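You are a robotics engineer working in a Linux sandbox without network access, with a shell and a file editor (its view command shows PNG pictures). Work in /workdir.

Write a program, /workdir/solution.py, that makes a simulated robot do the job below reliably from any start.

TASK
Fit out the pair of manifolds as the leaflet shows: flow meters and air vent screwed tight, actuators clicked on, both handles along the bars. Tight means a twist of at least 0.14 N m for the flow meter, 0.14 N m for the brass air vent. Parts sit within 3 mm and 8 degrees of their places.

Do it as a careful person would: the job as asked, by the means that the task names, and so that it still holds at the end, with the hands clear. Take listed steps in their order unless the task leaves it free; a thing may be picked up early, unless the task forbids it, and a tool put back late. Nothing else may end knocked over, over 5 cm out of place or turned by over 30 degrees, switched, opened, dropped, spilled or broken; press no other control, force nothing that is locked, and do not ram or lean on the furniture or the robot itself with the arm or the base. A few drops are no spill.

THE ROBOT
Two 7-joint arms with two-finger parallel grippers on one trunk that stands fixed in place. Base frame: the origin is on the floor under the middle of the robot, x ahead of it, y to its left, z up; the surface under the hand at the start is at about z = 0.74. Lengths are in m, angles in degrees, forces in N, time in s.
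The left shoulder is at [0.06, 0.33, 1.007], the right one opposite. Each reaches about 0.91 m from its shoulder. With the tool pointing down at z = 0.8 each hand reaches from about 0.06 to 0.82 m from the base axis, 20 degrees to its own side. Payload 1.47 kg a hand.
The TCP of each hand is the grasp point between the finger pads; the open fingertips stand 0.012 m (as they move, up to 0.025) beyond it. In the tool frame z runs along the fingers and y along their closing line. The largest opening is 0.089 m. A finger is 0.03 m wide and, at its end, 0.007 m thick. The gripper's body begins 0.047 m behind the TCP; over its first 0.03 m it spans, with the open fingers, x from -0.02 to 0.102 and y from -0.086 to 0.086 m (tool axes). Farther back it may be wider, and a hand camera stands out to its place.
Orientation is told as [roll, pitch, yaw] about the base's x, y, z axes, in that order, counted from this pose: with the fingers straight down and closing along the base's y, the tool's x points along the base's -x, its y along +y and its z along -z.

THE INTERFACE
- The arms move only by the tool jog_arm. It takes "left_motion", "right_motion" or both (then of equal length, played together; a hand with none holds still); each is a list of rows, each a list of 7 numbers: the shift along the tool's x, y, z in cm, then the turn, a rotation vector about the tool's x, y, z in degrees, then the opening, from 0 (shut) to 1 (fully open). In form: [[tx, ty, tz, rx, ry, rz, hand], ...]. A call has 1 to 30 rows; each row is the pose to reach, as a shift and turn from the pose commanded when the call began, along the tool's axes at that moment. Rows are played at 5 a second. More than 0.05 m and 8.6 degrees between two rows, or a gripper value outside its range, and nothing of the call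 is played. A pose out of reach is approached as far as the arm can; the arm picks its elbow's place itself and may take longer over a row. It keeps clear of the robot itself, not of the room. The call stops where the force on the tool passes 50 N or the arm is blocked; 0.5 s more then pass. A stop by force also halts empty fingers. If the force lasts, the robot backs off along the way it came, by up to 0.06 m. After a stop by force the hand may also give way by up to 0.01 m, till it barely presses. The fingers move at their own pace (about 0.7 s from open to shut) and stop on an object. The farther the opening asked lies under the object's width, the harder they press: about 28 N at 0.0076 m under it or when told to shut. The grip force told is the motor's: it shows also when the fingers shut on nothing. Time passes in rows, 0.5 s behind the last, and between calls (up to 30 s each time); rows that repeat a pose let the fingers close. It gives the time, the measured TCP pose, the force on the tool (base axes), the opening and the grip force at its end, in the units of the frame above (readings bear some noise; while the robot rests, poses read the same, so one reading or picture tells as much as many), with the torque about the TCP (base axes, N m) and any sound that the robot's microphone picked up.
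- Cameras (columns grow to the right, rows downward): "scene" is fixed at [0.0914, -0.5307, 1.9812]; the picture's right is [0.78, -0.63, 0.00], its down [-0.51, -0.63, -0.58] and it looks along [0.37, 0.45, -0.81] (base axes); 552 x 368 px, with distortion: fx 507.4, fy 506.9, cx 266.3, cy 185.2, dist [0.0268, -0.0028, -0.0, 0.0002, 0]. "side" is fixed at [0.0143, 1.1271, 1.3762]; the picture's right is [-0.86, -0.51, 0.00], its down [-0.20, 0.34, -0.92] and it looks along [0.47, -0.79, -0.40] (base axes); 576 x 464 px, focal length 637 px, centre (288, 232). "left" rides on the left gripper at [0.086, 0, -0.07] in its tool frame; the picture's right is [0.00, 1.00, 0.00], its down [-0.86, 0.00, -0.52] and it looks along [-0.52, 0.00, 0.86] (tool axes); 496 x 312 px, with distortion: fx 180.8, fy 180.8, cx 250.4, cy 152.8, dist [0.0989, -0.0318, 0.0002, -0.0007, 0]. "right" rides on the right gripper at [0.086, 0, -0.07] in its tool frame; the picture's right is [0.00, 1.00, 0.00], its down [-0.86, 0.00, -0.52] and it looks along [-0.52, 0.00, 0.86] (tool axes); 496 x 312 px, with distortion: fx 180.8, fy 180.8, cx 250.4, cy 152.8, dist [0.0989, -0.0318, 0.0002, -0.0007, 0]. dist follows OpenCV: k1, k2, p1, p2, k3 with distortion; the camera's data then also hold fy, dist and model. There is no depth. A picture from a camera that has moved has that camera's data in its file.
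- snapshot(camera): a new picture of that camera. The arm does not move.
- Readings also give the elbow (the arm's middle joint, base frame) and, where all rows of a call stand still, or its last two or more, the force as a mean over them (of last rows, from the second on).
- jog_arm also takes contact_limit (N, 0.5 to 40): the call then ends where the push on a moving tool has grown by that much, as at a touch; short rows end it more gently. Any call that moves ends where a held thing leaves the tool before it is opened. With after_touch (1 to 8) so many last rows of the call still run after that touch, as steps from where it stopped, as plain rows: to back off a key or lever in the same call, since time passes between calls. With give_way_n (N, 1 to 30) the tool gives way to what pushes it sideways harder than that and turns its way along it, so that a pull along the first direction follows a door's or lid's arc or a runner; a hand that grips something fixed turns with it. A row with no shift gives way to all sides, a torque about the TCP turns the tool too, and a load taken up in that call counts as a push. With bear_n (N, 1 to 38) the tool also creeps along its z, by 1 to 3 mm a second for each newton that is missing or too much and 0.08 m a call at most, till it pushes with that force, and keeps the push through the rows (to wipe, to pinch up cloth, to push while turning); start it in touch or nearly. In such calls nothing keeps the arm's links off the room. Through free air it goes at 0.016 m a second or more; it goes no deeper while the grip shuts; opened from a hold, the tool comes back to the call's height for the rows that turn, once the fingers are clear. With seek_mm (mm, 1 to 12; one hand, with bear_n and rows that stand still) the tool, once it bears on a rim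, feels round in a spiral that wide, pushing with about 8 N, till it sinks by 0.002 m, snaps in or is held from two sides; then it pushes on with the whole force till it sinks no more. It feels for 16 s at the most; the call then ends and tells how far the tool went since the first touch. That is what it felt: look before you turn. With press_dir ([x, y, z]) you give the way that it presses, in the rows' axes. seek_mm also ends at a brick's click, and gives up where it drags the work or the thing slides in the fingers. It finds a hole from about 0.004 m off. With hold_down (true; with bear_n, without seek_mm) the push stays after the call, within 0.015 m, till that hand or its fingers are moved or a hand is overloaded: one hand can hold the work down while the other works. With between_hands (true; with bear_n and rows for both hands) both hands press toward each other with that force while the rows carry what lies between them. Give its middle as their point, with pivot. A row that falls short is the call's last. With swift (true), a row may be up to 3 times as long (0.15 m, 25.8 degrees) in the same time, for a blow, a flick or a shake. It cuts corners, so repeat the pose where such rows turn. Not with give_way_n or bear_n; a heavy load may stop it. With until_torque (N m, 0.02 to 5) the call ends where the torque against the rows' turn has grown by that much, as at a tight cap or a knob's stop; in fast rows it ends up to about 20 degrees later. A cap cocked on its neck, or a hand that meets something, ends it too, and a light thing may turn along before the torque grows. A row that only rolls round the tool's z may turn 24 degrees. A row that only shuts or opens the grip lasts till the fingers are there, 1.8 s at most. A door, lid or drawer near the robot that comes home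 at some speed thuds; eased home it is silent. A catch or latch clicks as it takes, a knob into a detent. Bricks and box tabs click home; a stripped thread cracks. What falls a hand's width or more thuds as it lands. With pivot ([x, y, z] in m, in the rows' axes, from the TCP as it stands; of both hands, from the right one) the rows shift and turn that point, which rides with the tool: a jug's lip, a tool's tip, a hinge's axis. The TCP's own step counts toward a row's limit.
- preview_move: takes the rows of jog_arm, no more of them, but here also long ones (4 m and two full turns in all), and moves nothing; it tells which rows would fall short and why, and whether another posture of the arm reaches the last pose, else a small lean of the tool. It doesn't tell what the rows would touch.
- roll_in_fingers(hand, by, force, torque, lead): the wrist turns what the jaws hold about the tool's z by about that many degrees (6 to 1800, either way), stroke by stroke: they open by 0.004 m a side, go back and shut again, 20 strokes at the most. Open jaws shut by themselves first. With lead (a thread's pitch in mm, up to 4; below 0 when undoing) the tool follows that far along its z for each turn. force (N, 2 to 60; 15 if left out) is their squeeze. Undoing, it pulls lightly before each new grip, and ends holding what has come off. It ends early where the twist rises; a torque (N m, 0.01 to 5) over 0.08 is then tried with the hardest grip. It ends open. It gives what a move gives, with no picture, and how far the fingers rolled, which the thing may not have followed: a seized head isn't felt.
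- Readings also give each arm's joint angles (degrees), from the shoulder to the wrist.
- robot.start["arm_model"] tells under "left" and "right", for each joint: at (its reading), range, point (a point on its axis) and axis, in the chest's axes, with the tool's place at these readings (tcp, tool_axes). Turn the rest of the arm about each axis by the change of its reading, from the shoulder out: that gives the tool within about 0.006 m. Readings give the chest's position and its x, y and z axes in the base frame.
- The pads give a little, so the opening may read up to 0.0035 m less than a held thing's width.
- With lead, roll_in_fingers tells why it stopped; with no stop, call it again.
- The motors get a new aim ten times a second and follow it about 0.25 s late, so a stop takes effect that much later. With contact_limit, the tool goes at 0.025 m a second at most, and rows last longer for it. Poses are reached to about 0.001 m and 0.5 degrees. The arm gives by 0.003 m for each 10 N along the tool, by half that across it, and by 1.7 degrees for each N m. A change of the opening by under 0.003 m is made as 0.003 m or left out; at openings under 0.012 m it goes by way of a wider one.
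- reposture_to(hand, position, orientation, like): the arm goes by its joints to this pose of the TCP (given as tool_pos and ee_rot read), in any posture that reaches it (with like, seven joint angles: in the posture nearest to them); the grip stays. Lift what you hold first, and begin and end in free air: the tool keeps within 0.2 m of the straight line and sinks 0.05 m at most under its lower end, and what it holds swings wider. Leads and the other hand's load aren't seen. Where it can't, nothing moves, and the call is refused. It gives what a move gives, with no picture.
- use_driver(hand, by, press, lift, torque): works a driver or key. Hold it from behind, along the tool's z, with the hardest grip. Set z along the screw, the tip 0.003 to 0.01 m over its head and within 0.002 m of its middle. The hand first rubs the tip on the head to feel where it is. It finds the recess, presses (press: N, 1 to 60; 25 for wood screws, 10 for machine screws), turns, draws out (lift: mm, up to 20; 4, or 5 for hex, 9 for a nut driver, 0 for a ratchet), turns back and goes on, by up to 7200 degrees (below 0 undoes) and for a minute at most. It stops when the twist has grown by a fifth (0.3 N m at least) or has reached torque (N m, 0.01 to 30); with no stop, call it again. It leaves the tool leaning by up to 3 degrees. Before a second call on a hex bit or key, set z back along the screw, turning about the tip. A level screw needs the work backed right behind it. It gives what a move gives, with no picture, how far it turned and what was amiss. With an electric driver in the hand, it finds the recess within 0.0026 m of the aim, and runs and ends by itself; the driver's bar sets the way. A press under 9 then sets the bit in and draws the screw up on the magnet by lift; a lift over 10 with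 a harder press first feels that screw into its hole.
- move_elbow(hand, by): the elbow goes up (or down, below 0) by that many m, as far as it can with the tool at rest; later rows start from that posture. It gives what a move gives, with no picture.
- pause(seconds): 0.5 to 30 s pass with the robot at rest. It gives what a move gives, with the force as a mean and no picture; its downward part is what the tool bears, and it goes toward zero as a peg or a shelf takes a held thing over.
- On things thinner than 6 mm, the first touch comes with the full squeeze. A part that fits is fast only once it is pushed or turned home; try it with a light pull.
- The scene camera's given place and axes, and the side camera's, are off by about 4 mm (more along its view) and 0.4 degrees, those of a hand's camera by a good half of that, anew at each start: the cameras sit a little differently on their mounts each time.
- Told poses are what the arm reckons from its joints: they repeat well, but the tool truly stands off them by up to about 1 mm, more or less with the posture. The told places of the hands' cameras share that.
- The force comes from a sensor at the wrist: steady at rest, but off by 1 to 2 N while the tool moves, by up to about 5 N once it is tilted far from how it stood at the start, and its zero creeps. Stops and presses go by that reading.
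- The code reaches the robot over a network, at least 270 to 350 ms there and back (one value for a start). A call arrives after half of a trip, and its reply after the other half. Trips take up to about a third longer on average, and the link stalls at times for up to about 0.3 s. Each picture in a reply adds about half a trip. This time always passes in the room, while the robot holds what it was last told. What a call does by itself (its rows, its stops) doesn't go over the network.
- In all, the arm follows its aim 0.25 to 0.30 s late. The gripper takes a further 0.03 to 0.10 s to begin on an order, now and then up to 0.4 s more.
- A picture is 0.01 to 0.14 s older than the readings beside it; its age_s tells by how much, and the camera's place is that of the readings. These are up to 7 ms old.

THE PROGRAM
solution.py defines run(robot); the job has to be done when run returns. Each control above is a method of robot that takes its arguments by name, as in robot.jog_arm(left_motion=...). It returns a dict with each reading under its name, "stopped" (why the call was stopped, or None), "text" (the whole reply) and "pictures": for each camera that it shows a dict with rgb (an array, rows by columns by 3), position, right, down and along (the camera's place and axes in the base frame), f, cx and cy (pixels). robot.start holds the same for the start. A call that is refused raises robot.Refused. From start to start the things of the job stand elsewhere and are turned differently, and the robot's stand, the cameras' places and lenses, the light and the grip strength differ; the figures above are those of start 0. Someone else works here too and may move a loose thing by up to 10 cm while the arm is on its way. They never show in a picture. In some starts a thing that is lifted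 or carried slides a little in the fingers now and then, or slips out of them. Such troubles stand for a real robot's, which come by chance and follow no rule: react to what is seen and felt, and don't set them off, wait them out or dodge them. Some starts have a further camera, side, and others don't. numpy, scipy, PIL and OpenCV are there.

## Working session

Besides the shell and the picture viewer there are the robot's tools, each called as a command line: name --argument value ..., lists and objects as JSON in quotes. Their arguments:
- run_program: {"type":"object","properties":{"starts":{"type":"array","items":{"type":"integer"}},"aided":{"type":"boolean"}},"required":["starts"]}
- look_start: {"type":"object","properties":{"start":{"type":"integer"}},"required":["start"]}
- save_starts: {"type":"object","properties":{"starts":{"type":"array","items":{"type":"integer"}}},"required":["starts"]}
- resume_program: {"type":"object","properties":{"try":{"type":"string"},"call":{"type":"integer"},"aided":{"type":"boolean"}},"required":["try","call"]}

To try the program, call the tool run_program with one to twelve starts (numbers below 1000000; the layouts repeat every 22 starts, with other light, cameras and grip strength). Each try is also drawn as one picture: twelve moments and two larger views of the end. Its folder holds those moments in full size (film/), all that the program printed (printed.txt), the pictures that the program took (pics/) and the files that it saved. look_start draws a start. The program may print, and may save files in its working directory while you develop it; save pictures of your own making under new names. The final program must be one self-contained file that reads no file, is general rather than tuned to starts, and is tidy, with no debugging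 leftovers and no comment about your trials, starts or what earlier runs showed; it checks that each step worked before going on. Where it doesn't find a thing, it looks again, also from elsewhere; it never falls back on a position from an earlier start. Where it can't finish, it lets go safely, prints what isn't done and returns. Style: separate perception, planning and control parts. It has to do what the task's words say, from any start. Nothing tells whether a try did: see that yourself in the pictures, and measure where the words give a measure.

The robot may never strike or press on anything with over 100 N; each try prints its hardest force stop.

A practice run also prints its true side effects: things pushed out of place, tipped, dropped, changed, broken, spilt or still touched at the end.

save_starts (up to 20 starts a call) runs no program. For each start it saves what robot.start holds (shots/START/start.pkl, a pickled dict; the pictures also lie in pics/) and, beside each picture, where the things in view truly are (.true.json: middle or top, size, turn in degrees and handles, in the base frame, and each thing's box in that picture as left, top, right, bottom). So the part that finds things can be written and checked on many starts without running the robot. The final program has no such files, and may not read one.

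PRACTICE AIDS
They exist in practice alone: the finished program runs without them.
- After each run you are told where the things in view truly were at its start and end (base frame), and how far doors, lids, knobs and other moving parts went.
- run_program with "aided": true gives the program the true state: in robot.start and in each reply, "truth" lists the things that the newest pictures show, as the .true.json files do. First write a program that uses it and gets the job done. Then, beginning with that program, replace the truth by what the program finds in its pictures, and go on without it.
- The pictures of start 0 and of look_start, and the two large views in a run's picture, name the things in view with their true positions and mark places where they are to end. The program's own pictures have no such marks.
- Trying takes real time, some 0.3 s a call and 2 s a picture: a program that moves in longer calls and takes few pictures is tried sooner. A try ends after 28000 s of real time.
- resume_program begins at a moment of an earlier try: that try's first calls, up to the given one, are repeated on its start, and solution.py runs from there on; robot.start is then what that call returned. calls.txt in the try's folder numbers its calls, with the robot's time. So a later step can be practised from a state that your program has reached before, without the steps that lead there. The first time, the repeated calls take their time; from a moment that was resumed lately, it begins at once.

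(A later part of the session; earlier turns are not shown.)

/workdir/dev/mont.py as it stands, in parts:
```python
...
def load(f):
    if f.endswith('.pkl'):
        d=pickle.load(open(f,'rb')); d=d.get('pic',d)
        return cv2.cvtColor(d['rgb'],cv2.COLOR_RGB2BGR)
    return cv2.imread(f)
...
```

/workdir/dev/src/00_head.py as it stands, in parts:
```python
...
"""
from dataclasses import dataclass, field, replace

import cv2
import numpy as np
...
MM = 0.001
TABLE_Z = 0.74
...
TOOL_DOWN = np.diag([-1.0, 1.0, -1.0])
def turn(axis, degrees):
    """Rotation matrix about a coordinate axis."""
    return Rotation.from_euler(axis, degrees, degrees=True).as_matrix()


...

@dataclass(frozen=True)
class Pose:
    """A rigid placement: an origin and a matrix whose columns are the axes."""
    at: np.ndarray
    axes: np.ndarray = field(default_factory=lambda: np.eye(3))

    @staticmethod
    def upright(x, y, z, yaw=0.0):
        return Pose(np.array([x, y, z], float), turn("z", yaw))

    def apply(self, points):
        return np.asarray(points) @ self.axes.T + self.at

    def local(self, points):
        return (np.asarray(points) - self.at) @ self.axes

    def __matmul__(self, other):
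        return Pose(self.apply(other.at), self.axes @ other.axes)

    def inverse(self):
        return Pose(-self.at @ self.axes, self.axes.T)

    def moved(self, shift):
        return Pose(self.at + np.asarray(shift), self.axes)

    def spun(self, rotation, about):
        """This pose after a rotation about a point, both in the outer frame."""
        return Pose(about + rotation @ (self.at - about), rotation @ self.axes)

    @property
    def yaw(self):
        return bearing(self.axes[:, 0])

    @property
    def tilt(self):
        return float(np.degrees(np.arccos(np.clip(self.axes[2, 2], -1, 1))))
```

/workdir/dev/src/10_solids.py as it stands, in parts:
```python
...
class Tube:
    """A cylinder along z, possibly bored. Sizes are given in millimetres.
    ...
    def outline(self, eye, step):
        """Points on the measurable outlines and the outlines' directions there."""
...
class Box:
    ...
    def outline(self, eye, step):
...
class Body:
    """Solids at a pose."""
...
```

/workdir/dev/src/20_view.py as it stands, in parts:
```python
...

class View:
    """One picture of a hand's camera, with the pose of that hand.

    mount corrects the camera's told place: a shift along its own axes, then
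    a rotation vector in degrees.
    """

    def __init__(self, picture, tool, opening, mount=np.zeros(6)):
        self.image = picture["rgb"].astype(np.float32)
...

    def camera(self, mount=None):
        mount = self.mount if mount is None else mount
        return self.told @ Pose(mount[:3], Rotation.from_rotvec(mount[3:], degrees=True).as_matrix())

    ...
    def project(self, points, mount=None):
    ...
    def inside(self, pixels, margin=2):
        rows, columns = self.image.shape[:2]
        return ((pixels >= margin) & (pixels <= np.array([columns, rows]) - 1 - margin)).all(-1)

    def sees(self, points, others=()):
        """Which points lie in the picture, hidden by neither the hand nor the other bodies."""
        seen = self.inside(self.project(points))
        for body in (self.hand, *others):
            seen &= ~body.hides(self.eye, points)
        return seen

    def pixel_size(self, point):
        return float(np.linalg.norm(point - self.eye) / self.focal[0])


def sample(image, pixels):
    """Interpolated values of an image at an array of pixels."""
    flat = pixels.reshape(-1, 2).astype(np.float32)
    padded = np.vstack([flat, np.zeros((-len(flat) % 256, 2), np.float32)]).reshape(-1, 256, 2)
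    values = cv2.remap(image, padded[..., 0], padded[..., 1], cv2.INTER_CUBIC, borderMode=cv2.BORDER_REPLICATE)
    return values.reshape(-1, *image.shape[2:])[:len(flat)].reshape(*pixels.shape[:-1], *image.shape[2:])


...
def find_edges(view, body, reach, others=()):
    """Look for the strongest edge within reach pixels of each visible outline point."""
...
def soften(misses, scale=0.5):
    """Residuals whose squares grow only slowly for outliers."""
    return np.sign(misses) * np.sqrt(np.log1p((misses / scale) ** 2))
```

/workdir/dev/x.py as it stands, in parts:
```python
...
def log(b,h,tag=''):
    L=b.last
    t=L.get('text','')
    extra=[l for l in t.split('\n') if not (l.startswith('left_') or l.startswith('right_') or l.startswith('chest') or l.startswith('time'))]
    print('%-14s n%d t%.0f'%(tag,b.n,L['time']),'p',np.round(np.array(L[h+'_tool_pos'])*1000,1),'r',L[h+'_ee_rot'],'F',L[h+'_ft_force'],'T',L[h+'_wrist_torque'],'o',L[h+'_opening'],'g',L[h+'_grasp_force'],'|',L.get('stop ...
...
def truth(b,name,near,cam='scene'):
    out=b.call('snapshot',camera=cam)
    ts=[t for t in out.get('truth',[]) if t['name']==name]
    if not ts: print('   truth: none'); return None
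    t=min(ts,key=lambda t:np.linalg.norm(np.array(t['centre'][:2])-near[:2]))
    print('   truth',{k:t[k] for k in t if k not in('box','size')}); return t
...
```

View /workdir/v/a.png

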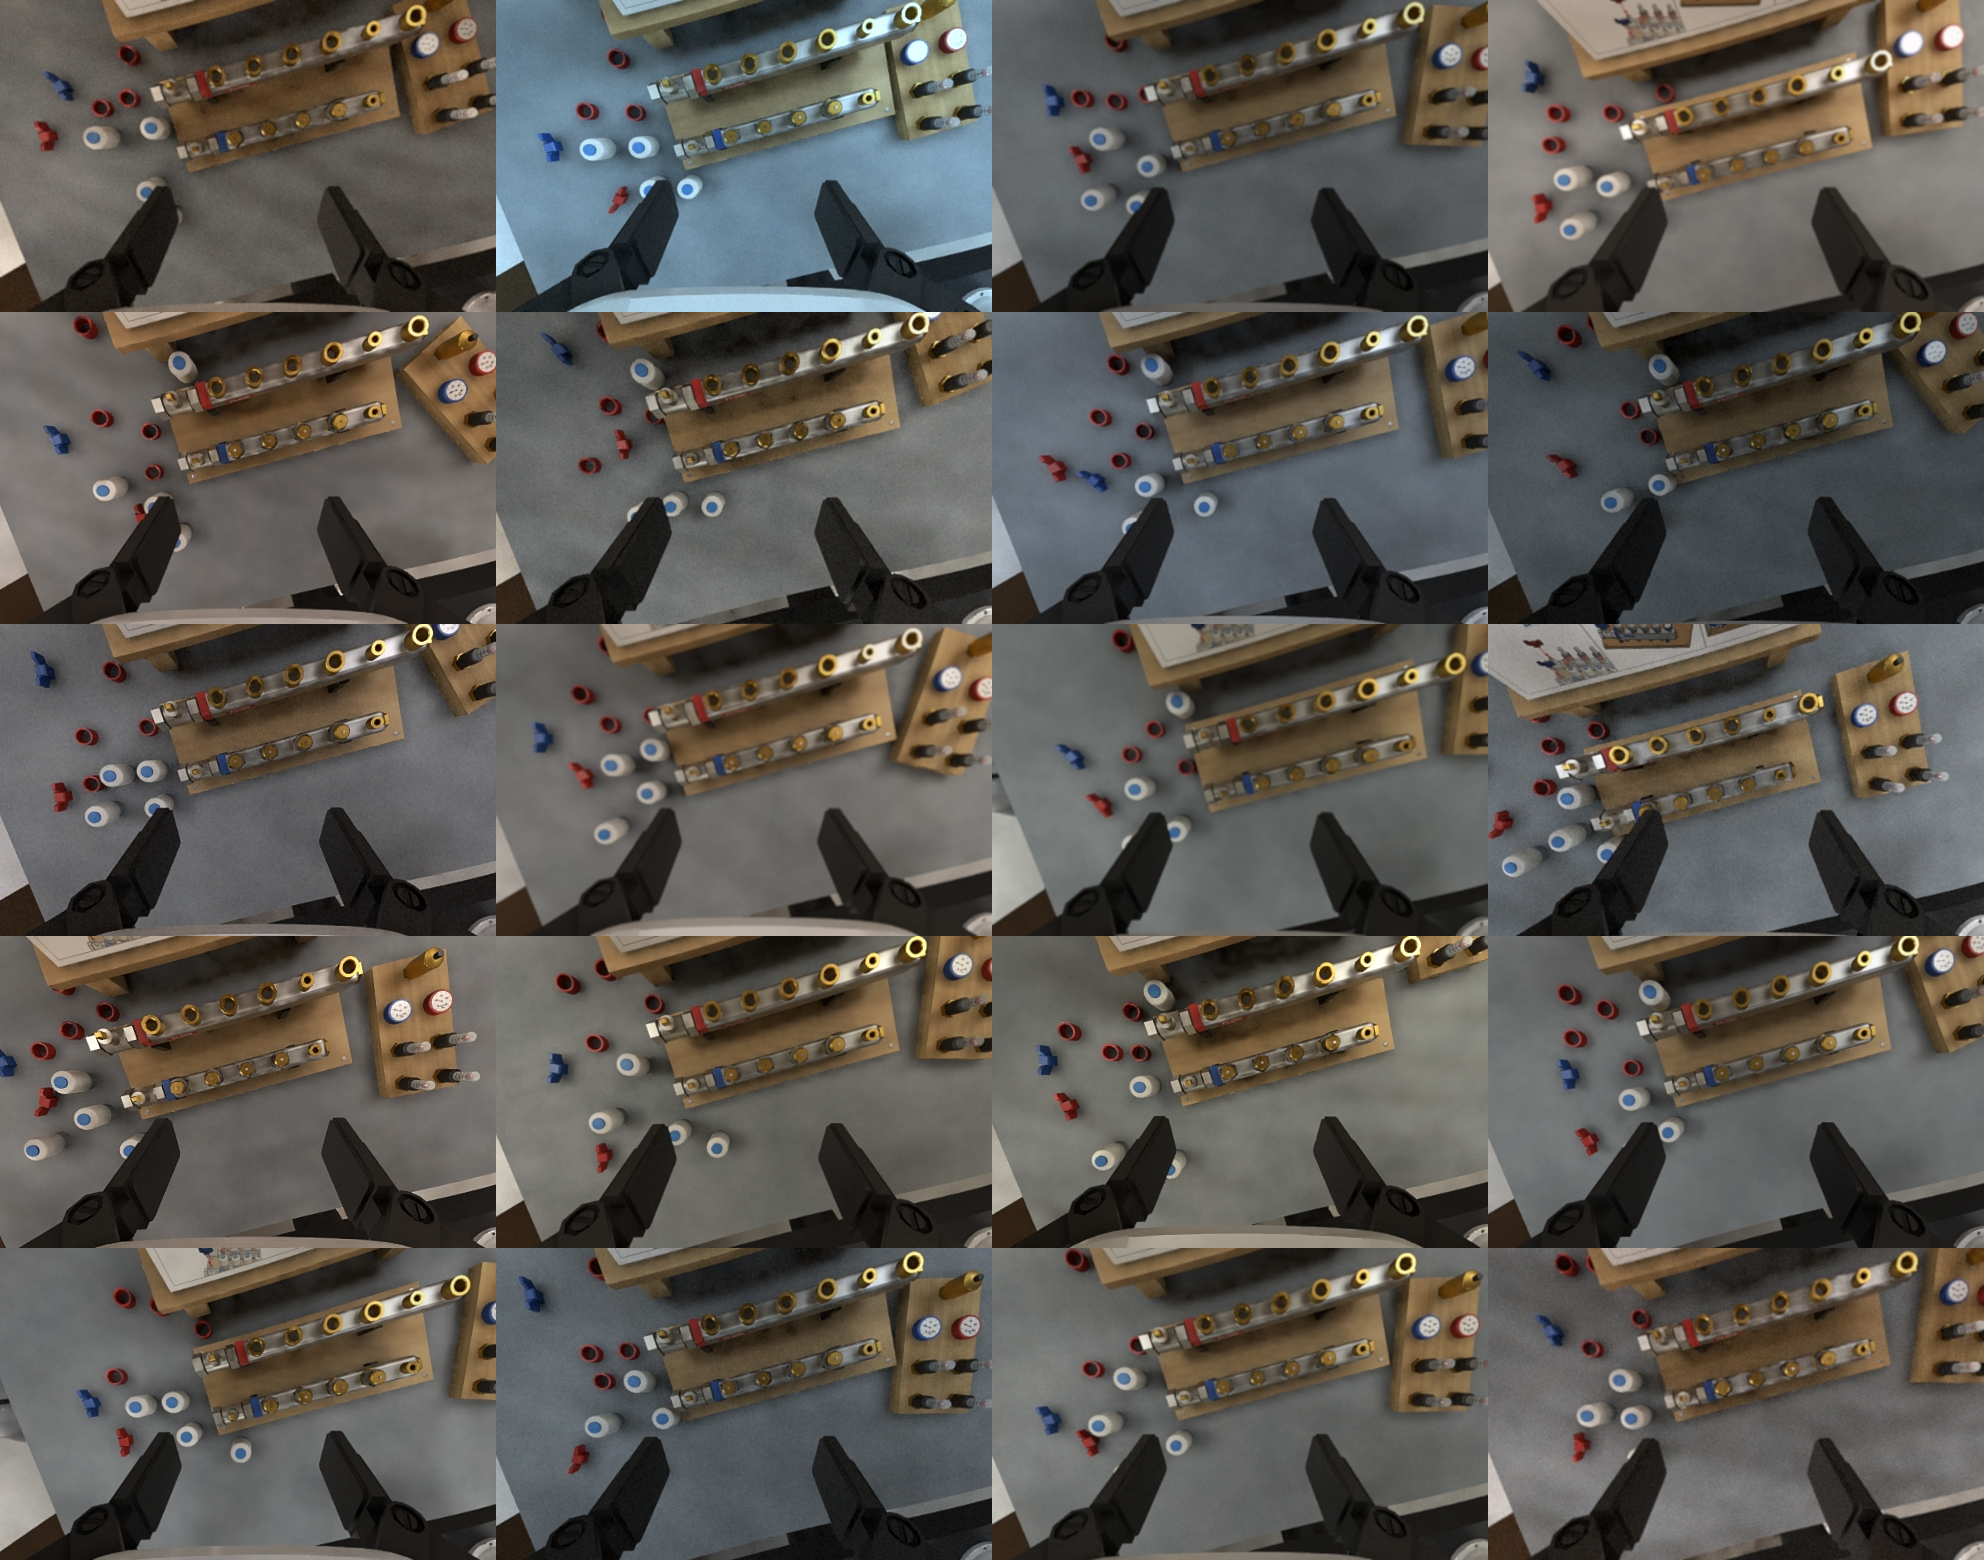

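```bash
cd /workdir; cat > dev/src/15_models.py <<'EOF'


def tip_reach(opening):
    """How far the fingertips stand beyond the TCP; they swing on a parallel linkage."""
    return float(np.sqrt(0.055 ** 2 - (opening / 2 - 0.0089) ** 2)) - 0.03004


def finger_solids(opening, pad=0.0):
    """Fingers and their links in the tool frame, grown by pad millimetres."""
    gap, tip, solids = opening / 2 / MM, tip_reach(opening) / MM, []
    for side in (-1, 1):
        for half, inner, outer, back, front in ((15, gap, gap + 7, tip - 40, tip),
                                                (15, gap, gap + 14, tip - 48, tip - 10),
                                                (17, gap, gap + 24, tip - 70, tip - 38),
                                                (17, 10, gap / 2 + 56, -90, tip - 56)):
            solids.append(Box((-half - pad, half + pad), (side * (inner - pad), side * (outer + pad)),
                              (back, front + pad), "dark"))
    return solids


PALM = Box((-26, 26), (-52, 52), (-150, -47), "white")
WRIST = [Box((20, 104), (-26, 26), (-125, -50), "dark"),
         Box((-72, -20), (-32, 32), (-150, -92), "dark"),
         Box((-48, 48), (-48, 48), (-300, -150), "white")]

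FLOW_X, RETURN_X = 50, -50
CIRCUIT_YS = (90, 30, -30, -90)
POCKET_Y, VENT_Y, STEM_Y = -150, -210, 160
BAR_TOPS = {FLOW_X: 92.5, RETURN_X: 67.5}
PORT_TOP, SEAT_TOP, POCKET_HEIGHT, STEM_HEIGHT, BOARD_TOP = 107.0, 90.3, 14.0, 25.3, 12.5


def manifold_solids():
    """The two bars on their board. The origin lies on the table amid the circuits; y runs along the bars."""
    solids = [Box((-94, 94), (-237, 207), (0, BOARD_TOP), "wood")]
    solids += [Tube(4, BOARD_TOP, 14.8, "steel", "t", at=(x, y)) for x in (-82.2, 82.2) for y in (195.5, -225)]
    for y in (*CIRCUIT_YS, VENT_Y):
        solids += [Tube(13.8, BAR_TOPS[FLOW_X], PORT_TOP, "brass", "tsb", 9.5, (FLOW_X, y)),
                   Tube(9.6, BAR_TOPS[FLOW_X], PORT_TOP - 1.4, None, "i", 8.67, (FLOW_X, y))]
    for y in CIRCUIT_YS:
        solids += [Tube(11.9, 80, SEAT_TOP, "brass", "ts", at=(RETURN_X, y)),
                   Tube(1.86, SEAT_TOP, 95.4, "steel", "t", at=(RETURN_X, y)),
                   Tube(15.8, 74, 78.2, "steel", "t", at=(RETURN_X, y)),
                   Tube(17, 67, 74, "brass", at=(RETURN_X, y))]
    for x, end, colour in ((FLOW_X, -228, "red"), (RETURN_X, -168, "blue")):
        top = BAR_TOPS[x]
        solids += [Box((x - 16, x + 16), (end, 188), (top - 33, top - 0.5), "steel"),
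                   Box((x - 13, x + 13), (end - 8, end), (top - 30, top - 3), "brass"),
                   Box((x - 19, x + 19), (104, 117), (top - 36, top + 3), colour),
                   Tube(11, top - 2, top + 15, "steel", at=(x, STEM_Y)),
                   Box((x - 4.5, x + 4.5), (STEM_Y - 4.5, STEM_Y + 4.5), (top + 15.3, top + STEM_HEIGHT), "brass", "a"),
                   Tube(9.92, top, top + POCKET_HEIGHT, "brass", "tsib", 4.5, (x, POCKET_Y))]
    return solids


MANIFOLD = manifold_solids()
LEAFLET_STAND = [Box((146, 340), (-254, 223), (72, 90), "wood", "t"),
                 Box((168, 320), (-215, -185), (0, 72), "wood"),
                 Box((168, 320), (155, 185), (0, 72), "wood"),
                 Box((228, 238), (-226, 196), (75, 405), None, pitch=25)]
RACK_TOP = 23.0
RACK = [Box((-175, 105), (-65, 65), (0, RACK_TOP), "wood", "t")]


@dataclass(frozen=True, eq=False)
class Kind:
    """A sort of part. Its frame has the origin at its foot and z along its axis."""
    name: str
    solids: list
    colour: str
    width: float
    band: tuple
    symmetry: float = 0.0

    @property
    def height(self):
        return max(solid.pose.at[2] + (solid.z1 if isinstance(solid, Tube) else solid.half[2]) for solid in self.solids)


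def thermometer(colour):
    return Kind(f"{colour} thermometer",
                [Tube(3.5, 0, 14, "steel"), Tube(21, 14, 28, colour, "tsb"), Tube(18, 27, 28.2, "white", "t")],
                colour, 42 * MM, (15, 28))


def handle(colour):
    wings = [Box((side * 8, side * 29), (-3.5, 3.5), (8, 21), colour, "a", pitch=-side * 25) for side in (-1, 1)]
    return Kind(f"{colour} handle", [Box((-10, 10), (-10, 10), (0, 16), colour, "a"), *wings],
                colour, 20 * MM, (0, 16), symmetry=180.0)


FLOW_METER = Kind("flow meter",
                  [Tube(7.5, 0, 12, "brass"), Tube(14.6, 12, 19.5, "brass"), Tube(12.2, 19.5, 40, "dark", "ts"),
                   Tube(8, 40, 69, None, "ts")], "dark", 24.5 * MM, (20, 40))
VENT = Kind("air vent",
            [Tube(7.5, 0, 12, "brass", "s"), Tube(12, 12, 22, "brass"), Tube(16, 22, 60, "brass", "tsb"),
             Tube(11, 60, 64, "brass"), Tube(5, 64, 72, "dark", "ts")], "brass", 32 * MM, (23, 60))
RING = Kind("lock ring", [Tube(16, 0, 15, "red", "tsbi", 12.8)], "red", 32.5 * MM, (0, 15))
ACTUATOR = Kind("actuator",
                [Tube(18, 0, 13, None, "b"), Tube(21, 13, 48, "white", "ts"), Tube(11, 48, 52, "blue", "t")],
                "blue", 41.5 * MM, (14, 48))
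BLUE_THERMOMETER, RED_THERMOMETER = thermometer("blue"), thermometer("red")
BLUE_HANDLE, RED_HANDLE = handle("blue"), handle("red")
EOF
python3 - <<'EOF'
s=open('/workdir/dev/src/20_view.py').read()
a=s.index('class View:'); b=s.index('    def camera(self')
s=s[:a]+'''@dataclass
class Calibration:
    """What has been learnt about one hand's camera.

    mount corrects its told place: a shift along its own axes, then a rotation
    vector in degrees. table is the colour in which it shows the table.
    """
    mount: np.ndarray = field(default_factory=lambda: np.zeros(6))
    table: np.ndarray = None


def ramp(values, low, high):
    return np.clip((values - low) / (high - low), 0, 1)


def colour_maps(image, table):
    """For each colour, how well each pixel fits it, from 0 to 1."""
    tones = np.log(cv2.GaussianBlur(image, (0, 0), 0.7) / table.astype(np.float32) + 0.06)
    red, blue, light = tones[..., 0] - tones[..., 1], tones[..., 2] - tones[..., 1], tones.mean(-1)
    plain = ramp(np.hypot(red, blue), 0.3, 0.15)
    return {"red": ramp(red, 0.25, 0.5) * ramp(blue, -0.45, -0.25),
            "blue": ramp(blue - red, 0.2, 0.45) * ramp(blue, 0.08, 0.2),
            "brass": ramp(blue, -0.45, -0.65) * ramp(red, 0.6, 0.45),
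            "wood": ramp(blue, -0.15, -0.25) * ramp(blue, -0.65, -0.5) * ramp(red, 0.45, 0.35),
            "white": plain * ramp(light, 0.1, 0.35),
            "steel": plain,
            "dark": ramp(light, -0.45, -0.8) * ramp(np.hypot(red, blue), 0.45, 0.25)}


class View:
    """One picture of a hand's camera, with the pose of that hand."""

    def __init__(self, picture, tool, opening, calibration):
        self.image = picture["rgb"].astype(np.float32)
        u, _, vt = np.linalg.svd(np.array([picture[k] for k in ("right", "down", "along")], float).T)
        self.told = Pose(np.array(picture["position"], float), u @ vt)
        self.focal = np.array([picture["f"], picture.get("fy", picture["f"])])
        self.centre = np.array([picture["cx"], picture["cy"]])
        self.lens = np.array(picture.get("dist", np.zeros(5)), float)
        self.tool, self.opening, self.calibration = tool, opening, calibration
        self.hand = Body([*finger_solids(opening, 1.0), PALM], tool)

    @cached_property
    def colours(self):
        return colour_maps(self.image, self.calibration.table)

'''+s[b:]
s=s.replace("mount = self.mount if mount is None else mount","mount = self.calibration.mount if mount is None else mount")
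open('/workdir/dev/src/20_view.py','w').write(s)
s=open('/workdir/dev/src/00_head.py').read()
s=s.replace("from dataclasses import dataclass, field, replace\n","from dataclasses import dataclass, field, replace\nfrom functools import cached_property\n")
open('/workdir/dev/src/00_head.py','w').write(s)
EOF
cat > dev/src/25_manifold.py <<'EOF'


WORK_AREA = np.array([[0.30, -0.62], [1.00, 0.72]])
MOUNT_UNITS = np.array([MM, MM, MM, 1, 1, 1])


def table_colour(views):
    """The commonest colour of the work area, which is the table's."""
    points = np.stack(np.meshgrid(*np.linspace(*WORK_AREA, 90).T, [TABLE_Z]), -1).reshape(-1, 3)
    colours = np.vstack([sample(view.image, view.project(points[view.sees(points)])) for view in views])
    tones = np.log(np.maximum(colours, 1))
    centre = np.median(tones, axis=0)
    for _ in range(5):
        off = tones - centre
        near = (np.abs(off.mean(1)) < 0.3) & (np.ptp(off, axis=1) < 0.2)
        centre = np.median(tones[near], axis=0) if near.any() else centre
    return np.exp(centre)


def manifold_marks():
    """Groups of points on the manifold: their colour, height, places and weight."""
    circle = np.array([turn("z", angle)[:2, 0] for angle in range(0, 360, 60)])

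    def around(x, ys, radius):
        return np.vstack([[x, y] + radius * circle for y in ys])

    gaps = (60, 0, -60, -120)
    return [("brass", PORT_TOP, around(FLOW_X, (*CIRCUIT_YS, VENT_Y), 11), 1.0),
            ("brass", SEAT_TOP, around(RETURN_X, CIRCUIT_YS, 7), 1.0),
            ("steel", BAR_TOPS[FLOW_X], around(FLOW_X, gaps, 6), 0.5),
            ("steel", BAR_TOPS[RETURN_X], around(RETURN_X, gaps, 6), 0.5),
            ("red", BAR_TOPS[FLOW_X] + 3, around(FLOW_X, [111], 4), 0.5),
            ("blue", BAR_TOPS[RETURN_X] + 3, around(RETURN_X, [111], 4), 0.5)]


def spot_manifold(view):
    """The pose at which the manifold's colours fit a view best, and how well, from 0 to 1."""
    step, margin = 3 * MM, 85
    xs, ys = (np.arange(low - margin * step, high + margin * step, step) for low, high in ((0.45, 0.85), (-0.3, 0.3)))
    grid = np.stack(np.meshgrid(xs, ys, indexing="ij"), -1)
    marks, maps = manifold_marks(), []
    for colour, height, _, _ in marks:
        pixels = view.project(np.dstack([grid, np.full(grid.shape[:2], TABLE_Z + height * MM)]))
        maps.append(cv2.blur(sample(view.colours[colour], pixels) * view.inside(pixels), (3, 3)))
    best = (-1.0, None)
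    for yaw in np.arange(-30, 30.1, 1.5):
        score = 0
        for (_, _, places, weight), evidence in zip(marks, maps):
            for i, j in np.round(places * MM @ turn("z", yaw)[:2, :2].T / step).astype(int):
                score = score + weight / len(places) * evidence[margin + i:i - margin, margin + j:j - margin]
        i, j = np.unravel_index(score.argmax(), score.shape)
        if score[i, j] > best[0]:
            best = (score[i, j], Pose.upright(xs[margin + i], ys[margin + j], TABLE_Z, yaw))
    return best[1], best[0] / sum(mark[3] for mark in marks)


def shifted(pose, change):
    """A pose after a shift in millimetres and a turn about the vertical."""
    return Pose(pose.at + change[:3] * MM, turn("z", change[3]) @ pose.axes)


def calibrate(views, pose):
    """Fit the manifold's pose and the cameras' mounts together to its outlines in several views.

    Returns the pose and the share of the outline points that found their edge.
    """
    calibrations = list({id(view.calibration): view.calibration for view in views}.values())
    slot = {id(calibration): 3 + 6 * k for k, calibration in enumerate(calibrations)}
    spread = np.tile([3, 3, 3, 0.3, 0.3, 0.3], len(calibrations))
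    start, values = pose, np.r_[0, 0, 0, np.concatenate([c.mount / MOUNT_UNITS for c in calibrations])]

    def misses(values, edges):
        at = slot[id(edges.view.calibration)]
        return edges.misses(shifted(start, np.insert(values[:3], 2, 0)), values[at:at + 6] * MOUNT_UNITS)

    for reach in (7, 6, 5, 4, 3, 2.5, 2, 1.5):
        found = [find_edges(view, Body(MANIFOLD, pose), reach) for view in views]
        values = least_squares(
            lambda v: np.concatenate([0.2 * e.weights * soften(misses(v, e), reach / 3) for e in found] + [v[3:] / spread]),
            values, max_nfev=6).x
        pose = shifted(start, np.insert(values[:3], 2, 0))
        for calibration in calibrations:
            calibration.mount = values[slot[id(calibration)]:][:6] * MOUNT_UNITS
    return pose, float(np.concatenate([(np.abs(misses(values, e)) < 0.8) * (e.weights > 0.2) for e in found]).mean())
EOF
cat > dev/lib.py <<'EOF'
import sys,pickle,glob,time,os
exec(''.join(open(f).read() for f in sorted(glob.glob('/workdir/dev/src/*.py'))))
def tool_of(r,h): return Pose(np.array(r[h+'_tool_pos']),Rotation.from_euler('xyz',r[h+'_ee_rot'],degrees=True).as_matrix()@TOOL_DOWN)
def survey(start):
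    data,o=pickle.load(open(glob.glob(f'/workdir/runs/01[23]_start{start}/survey.pkl')[0],'rb'))
    C={'left':Calibration(),'right':Calibration()}
    V={'left':[],'right':[]}; truth={}
    for h,p,r in data:
        V[h].append(View(p,tool_of(r,h),r[h+'_opening'],C[h]))
        for t in r['truth']: truth[(t['name'],tuple(t['centre']))]=t
    for h in V: C[h].table=table_colour(V[h][:1])
    f=f'/tmp/cal{start}.pkl'; M=None
    if os.path.exists(f):
        at,ax,C['left'].mount,C['right'].mount=pickle.load(open(f,'rb')); M=Pose(at,ax)
    return V,list(truth.values()),M
def draw(v,bodies,sc=3,all_edges=False,col=(0,255,0)):
    im=cv2.resize((255*(v.image/255)**0.75).astype(np.uint8)[...,::-1],None,fx=sc,fy=sc,interpolation=cv2.INTER_CUBIC)
    for b in bodies:
        if all_edges:
            import copy
            S=[copy.copy(s) for s in b.solids]
            for s in S: s.edges='tsb' if isinstance(s,Tube) else 'a'
            b=Body(S,b.pose)
        p,_=b.outline(v.eye,max(0.001,2*v.pixel_size(b.pose.at))); p=b.pose.apply(p); p=p[v.inside(v.project(p))]
        for q in (v.project(p)+0.5)*sc-0.5: cv2.circle(im,(int(round(q[0])),int(round(q[1]))),1,col,-1)
    return im
EOF
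cat > /tmp/t1.py <<'EOF'
exec(open('/workdir/dev/lib.py').read())
for s in range(int(sys.argv[1]),44,2):
    if os.path.exists(f'/tmp/cal{s}.pkl'): os.remove(f'/tmp/cal{s}.pkl')
    V,T,_=survey(s); t=time.time()
    P,sc=spot_manifold(V['right'][0]); P2,sc2=spot_manifold(V['left'][0]); t1=time.time()
    Mr,qr=calibrate(V['right'][:4],P); Ml,ql=calibrate(V['left'][:4],P2)
    M,q=calibrate(V['right'][:4]+V['left'][:4],Mr)
    pickle.dump((M.at,M.axes,V['left'][0].calibration.mount,V['right'][0].calibration.mount),open(f'/tmp/cal{s}.pkl','wb'))
    print(s,'%.2f %.2f'%(sc,sc2),np.round((P.at-M.at)[:2]*1000),np.round((P2.at-M.at)[:2]*1000),'M',np.round(M.at[:2]*1000,1),'%.2f'%M.yaw,'r-l',np.round((Mr.at-Ml.at)[:2]*1000,1),'q %.2f %.2f'%(qr,ql),*[np.round(V[h][0].calibration.mount/MOUNT_UNITS,1) for h in V],'%.1f %.1f'%(t1-t,time.time()-t1))
EOF
export OMP_NUM_THREADS=1 OPENBLAS_NUM_THREADS=1; python3 /tmp/t1.py 22 > /tmp/o1 2>&1 & python3 /tmp/t1.py 23 > /tmp/o2 2>&1; wait; sort /tmp/o1 /tmp/o2
```

```text
          ~~~~~~^^^
          ~~~~~~^^^
    V,T,_=survey(s); t=time.time()
    V,T,_=survey(s); t=time.time()
  File "/tmp/t1.py", line 4, in <module>
  File "/tmp/t1.py", line 4, in <module>
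  File "<string>", line 3, in tool_of
  File "<string>", line 3, in tool_of
  File "<string>", line 9, in survey
  File "<string>", line 9, in survey
KeyError: 'right_tool_pos'
KeyError: 'right_tool_pos'
Traceback (most recent call last):
Traceback (most recent call last):
```

```bash
cd /workdir; ls; ls dev dev/src runs; wc -l dev/src/*.py dev/*.py
```

```text
dev
pics
runs
shots
solution.py
start0
v
dev:
base.py
cam.py
e1.py
e2.py
e3.py
e4.py
e5.py
e6.py
e7.py
e8.py
e9.py
lib.py
mont.py
src
x.py

dev/src:
00_head.py
10_solids.py
15_models.py
20_view.py
25_manifold.py

runs:
003_start3
004_start3
005_start0
006_start0
007_start0
008_start0
009_start0
010_start0
011_start0
012_start22
012_start23
012_start24
012_start25
012_start26
012_start27
012_start28
012_start29
012_start30
012_start31
012_start32
013_start33
013_start34
013_start35
013_start36
013_start37
013_start38
013_start39
013_start40
013_start41
013_start42
013_start43
   72 dev/src/00_head.py
  138 dev/src/10_solids.py
  103 dev/src/15_models.py
  151 dev/src/20_view.py
   84 dev/src/25_manifold.py
   48 dev/base.py
   33 dev/cam.py
   29 dev/e1.py
   32 dev/e2.py
   34 dev/e3.py
   33 dev/e4.py
   29 dev/e5.py
   31 dev/e6.py
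   22 dev/e7.py
   52 dev/e8.py
   15 dev/e9.py
   26 dev/lib.py
   23 dev/mont.py
   50 dev/x.py
 1005 total
```

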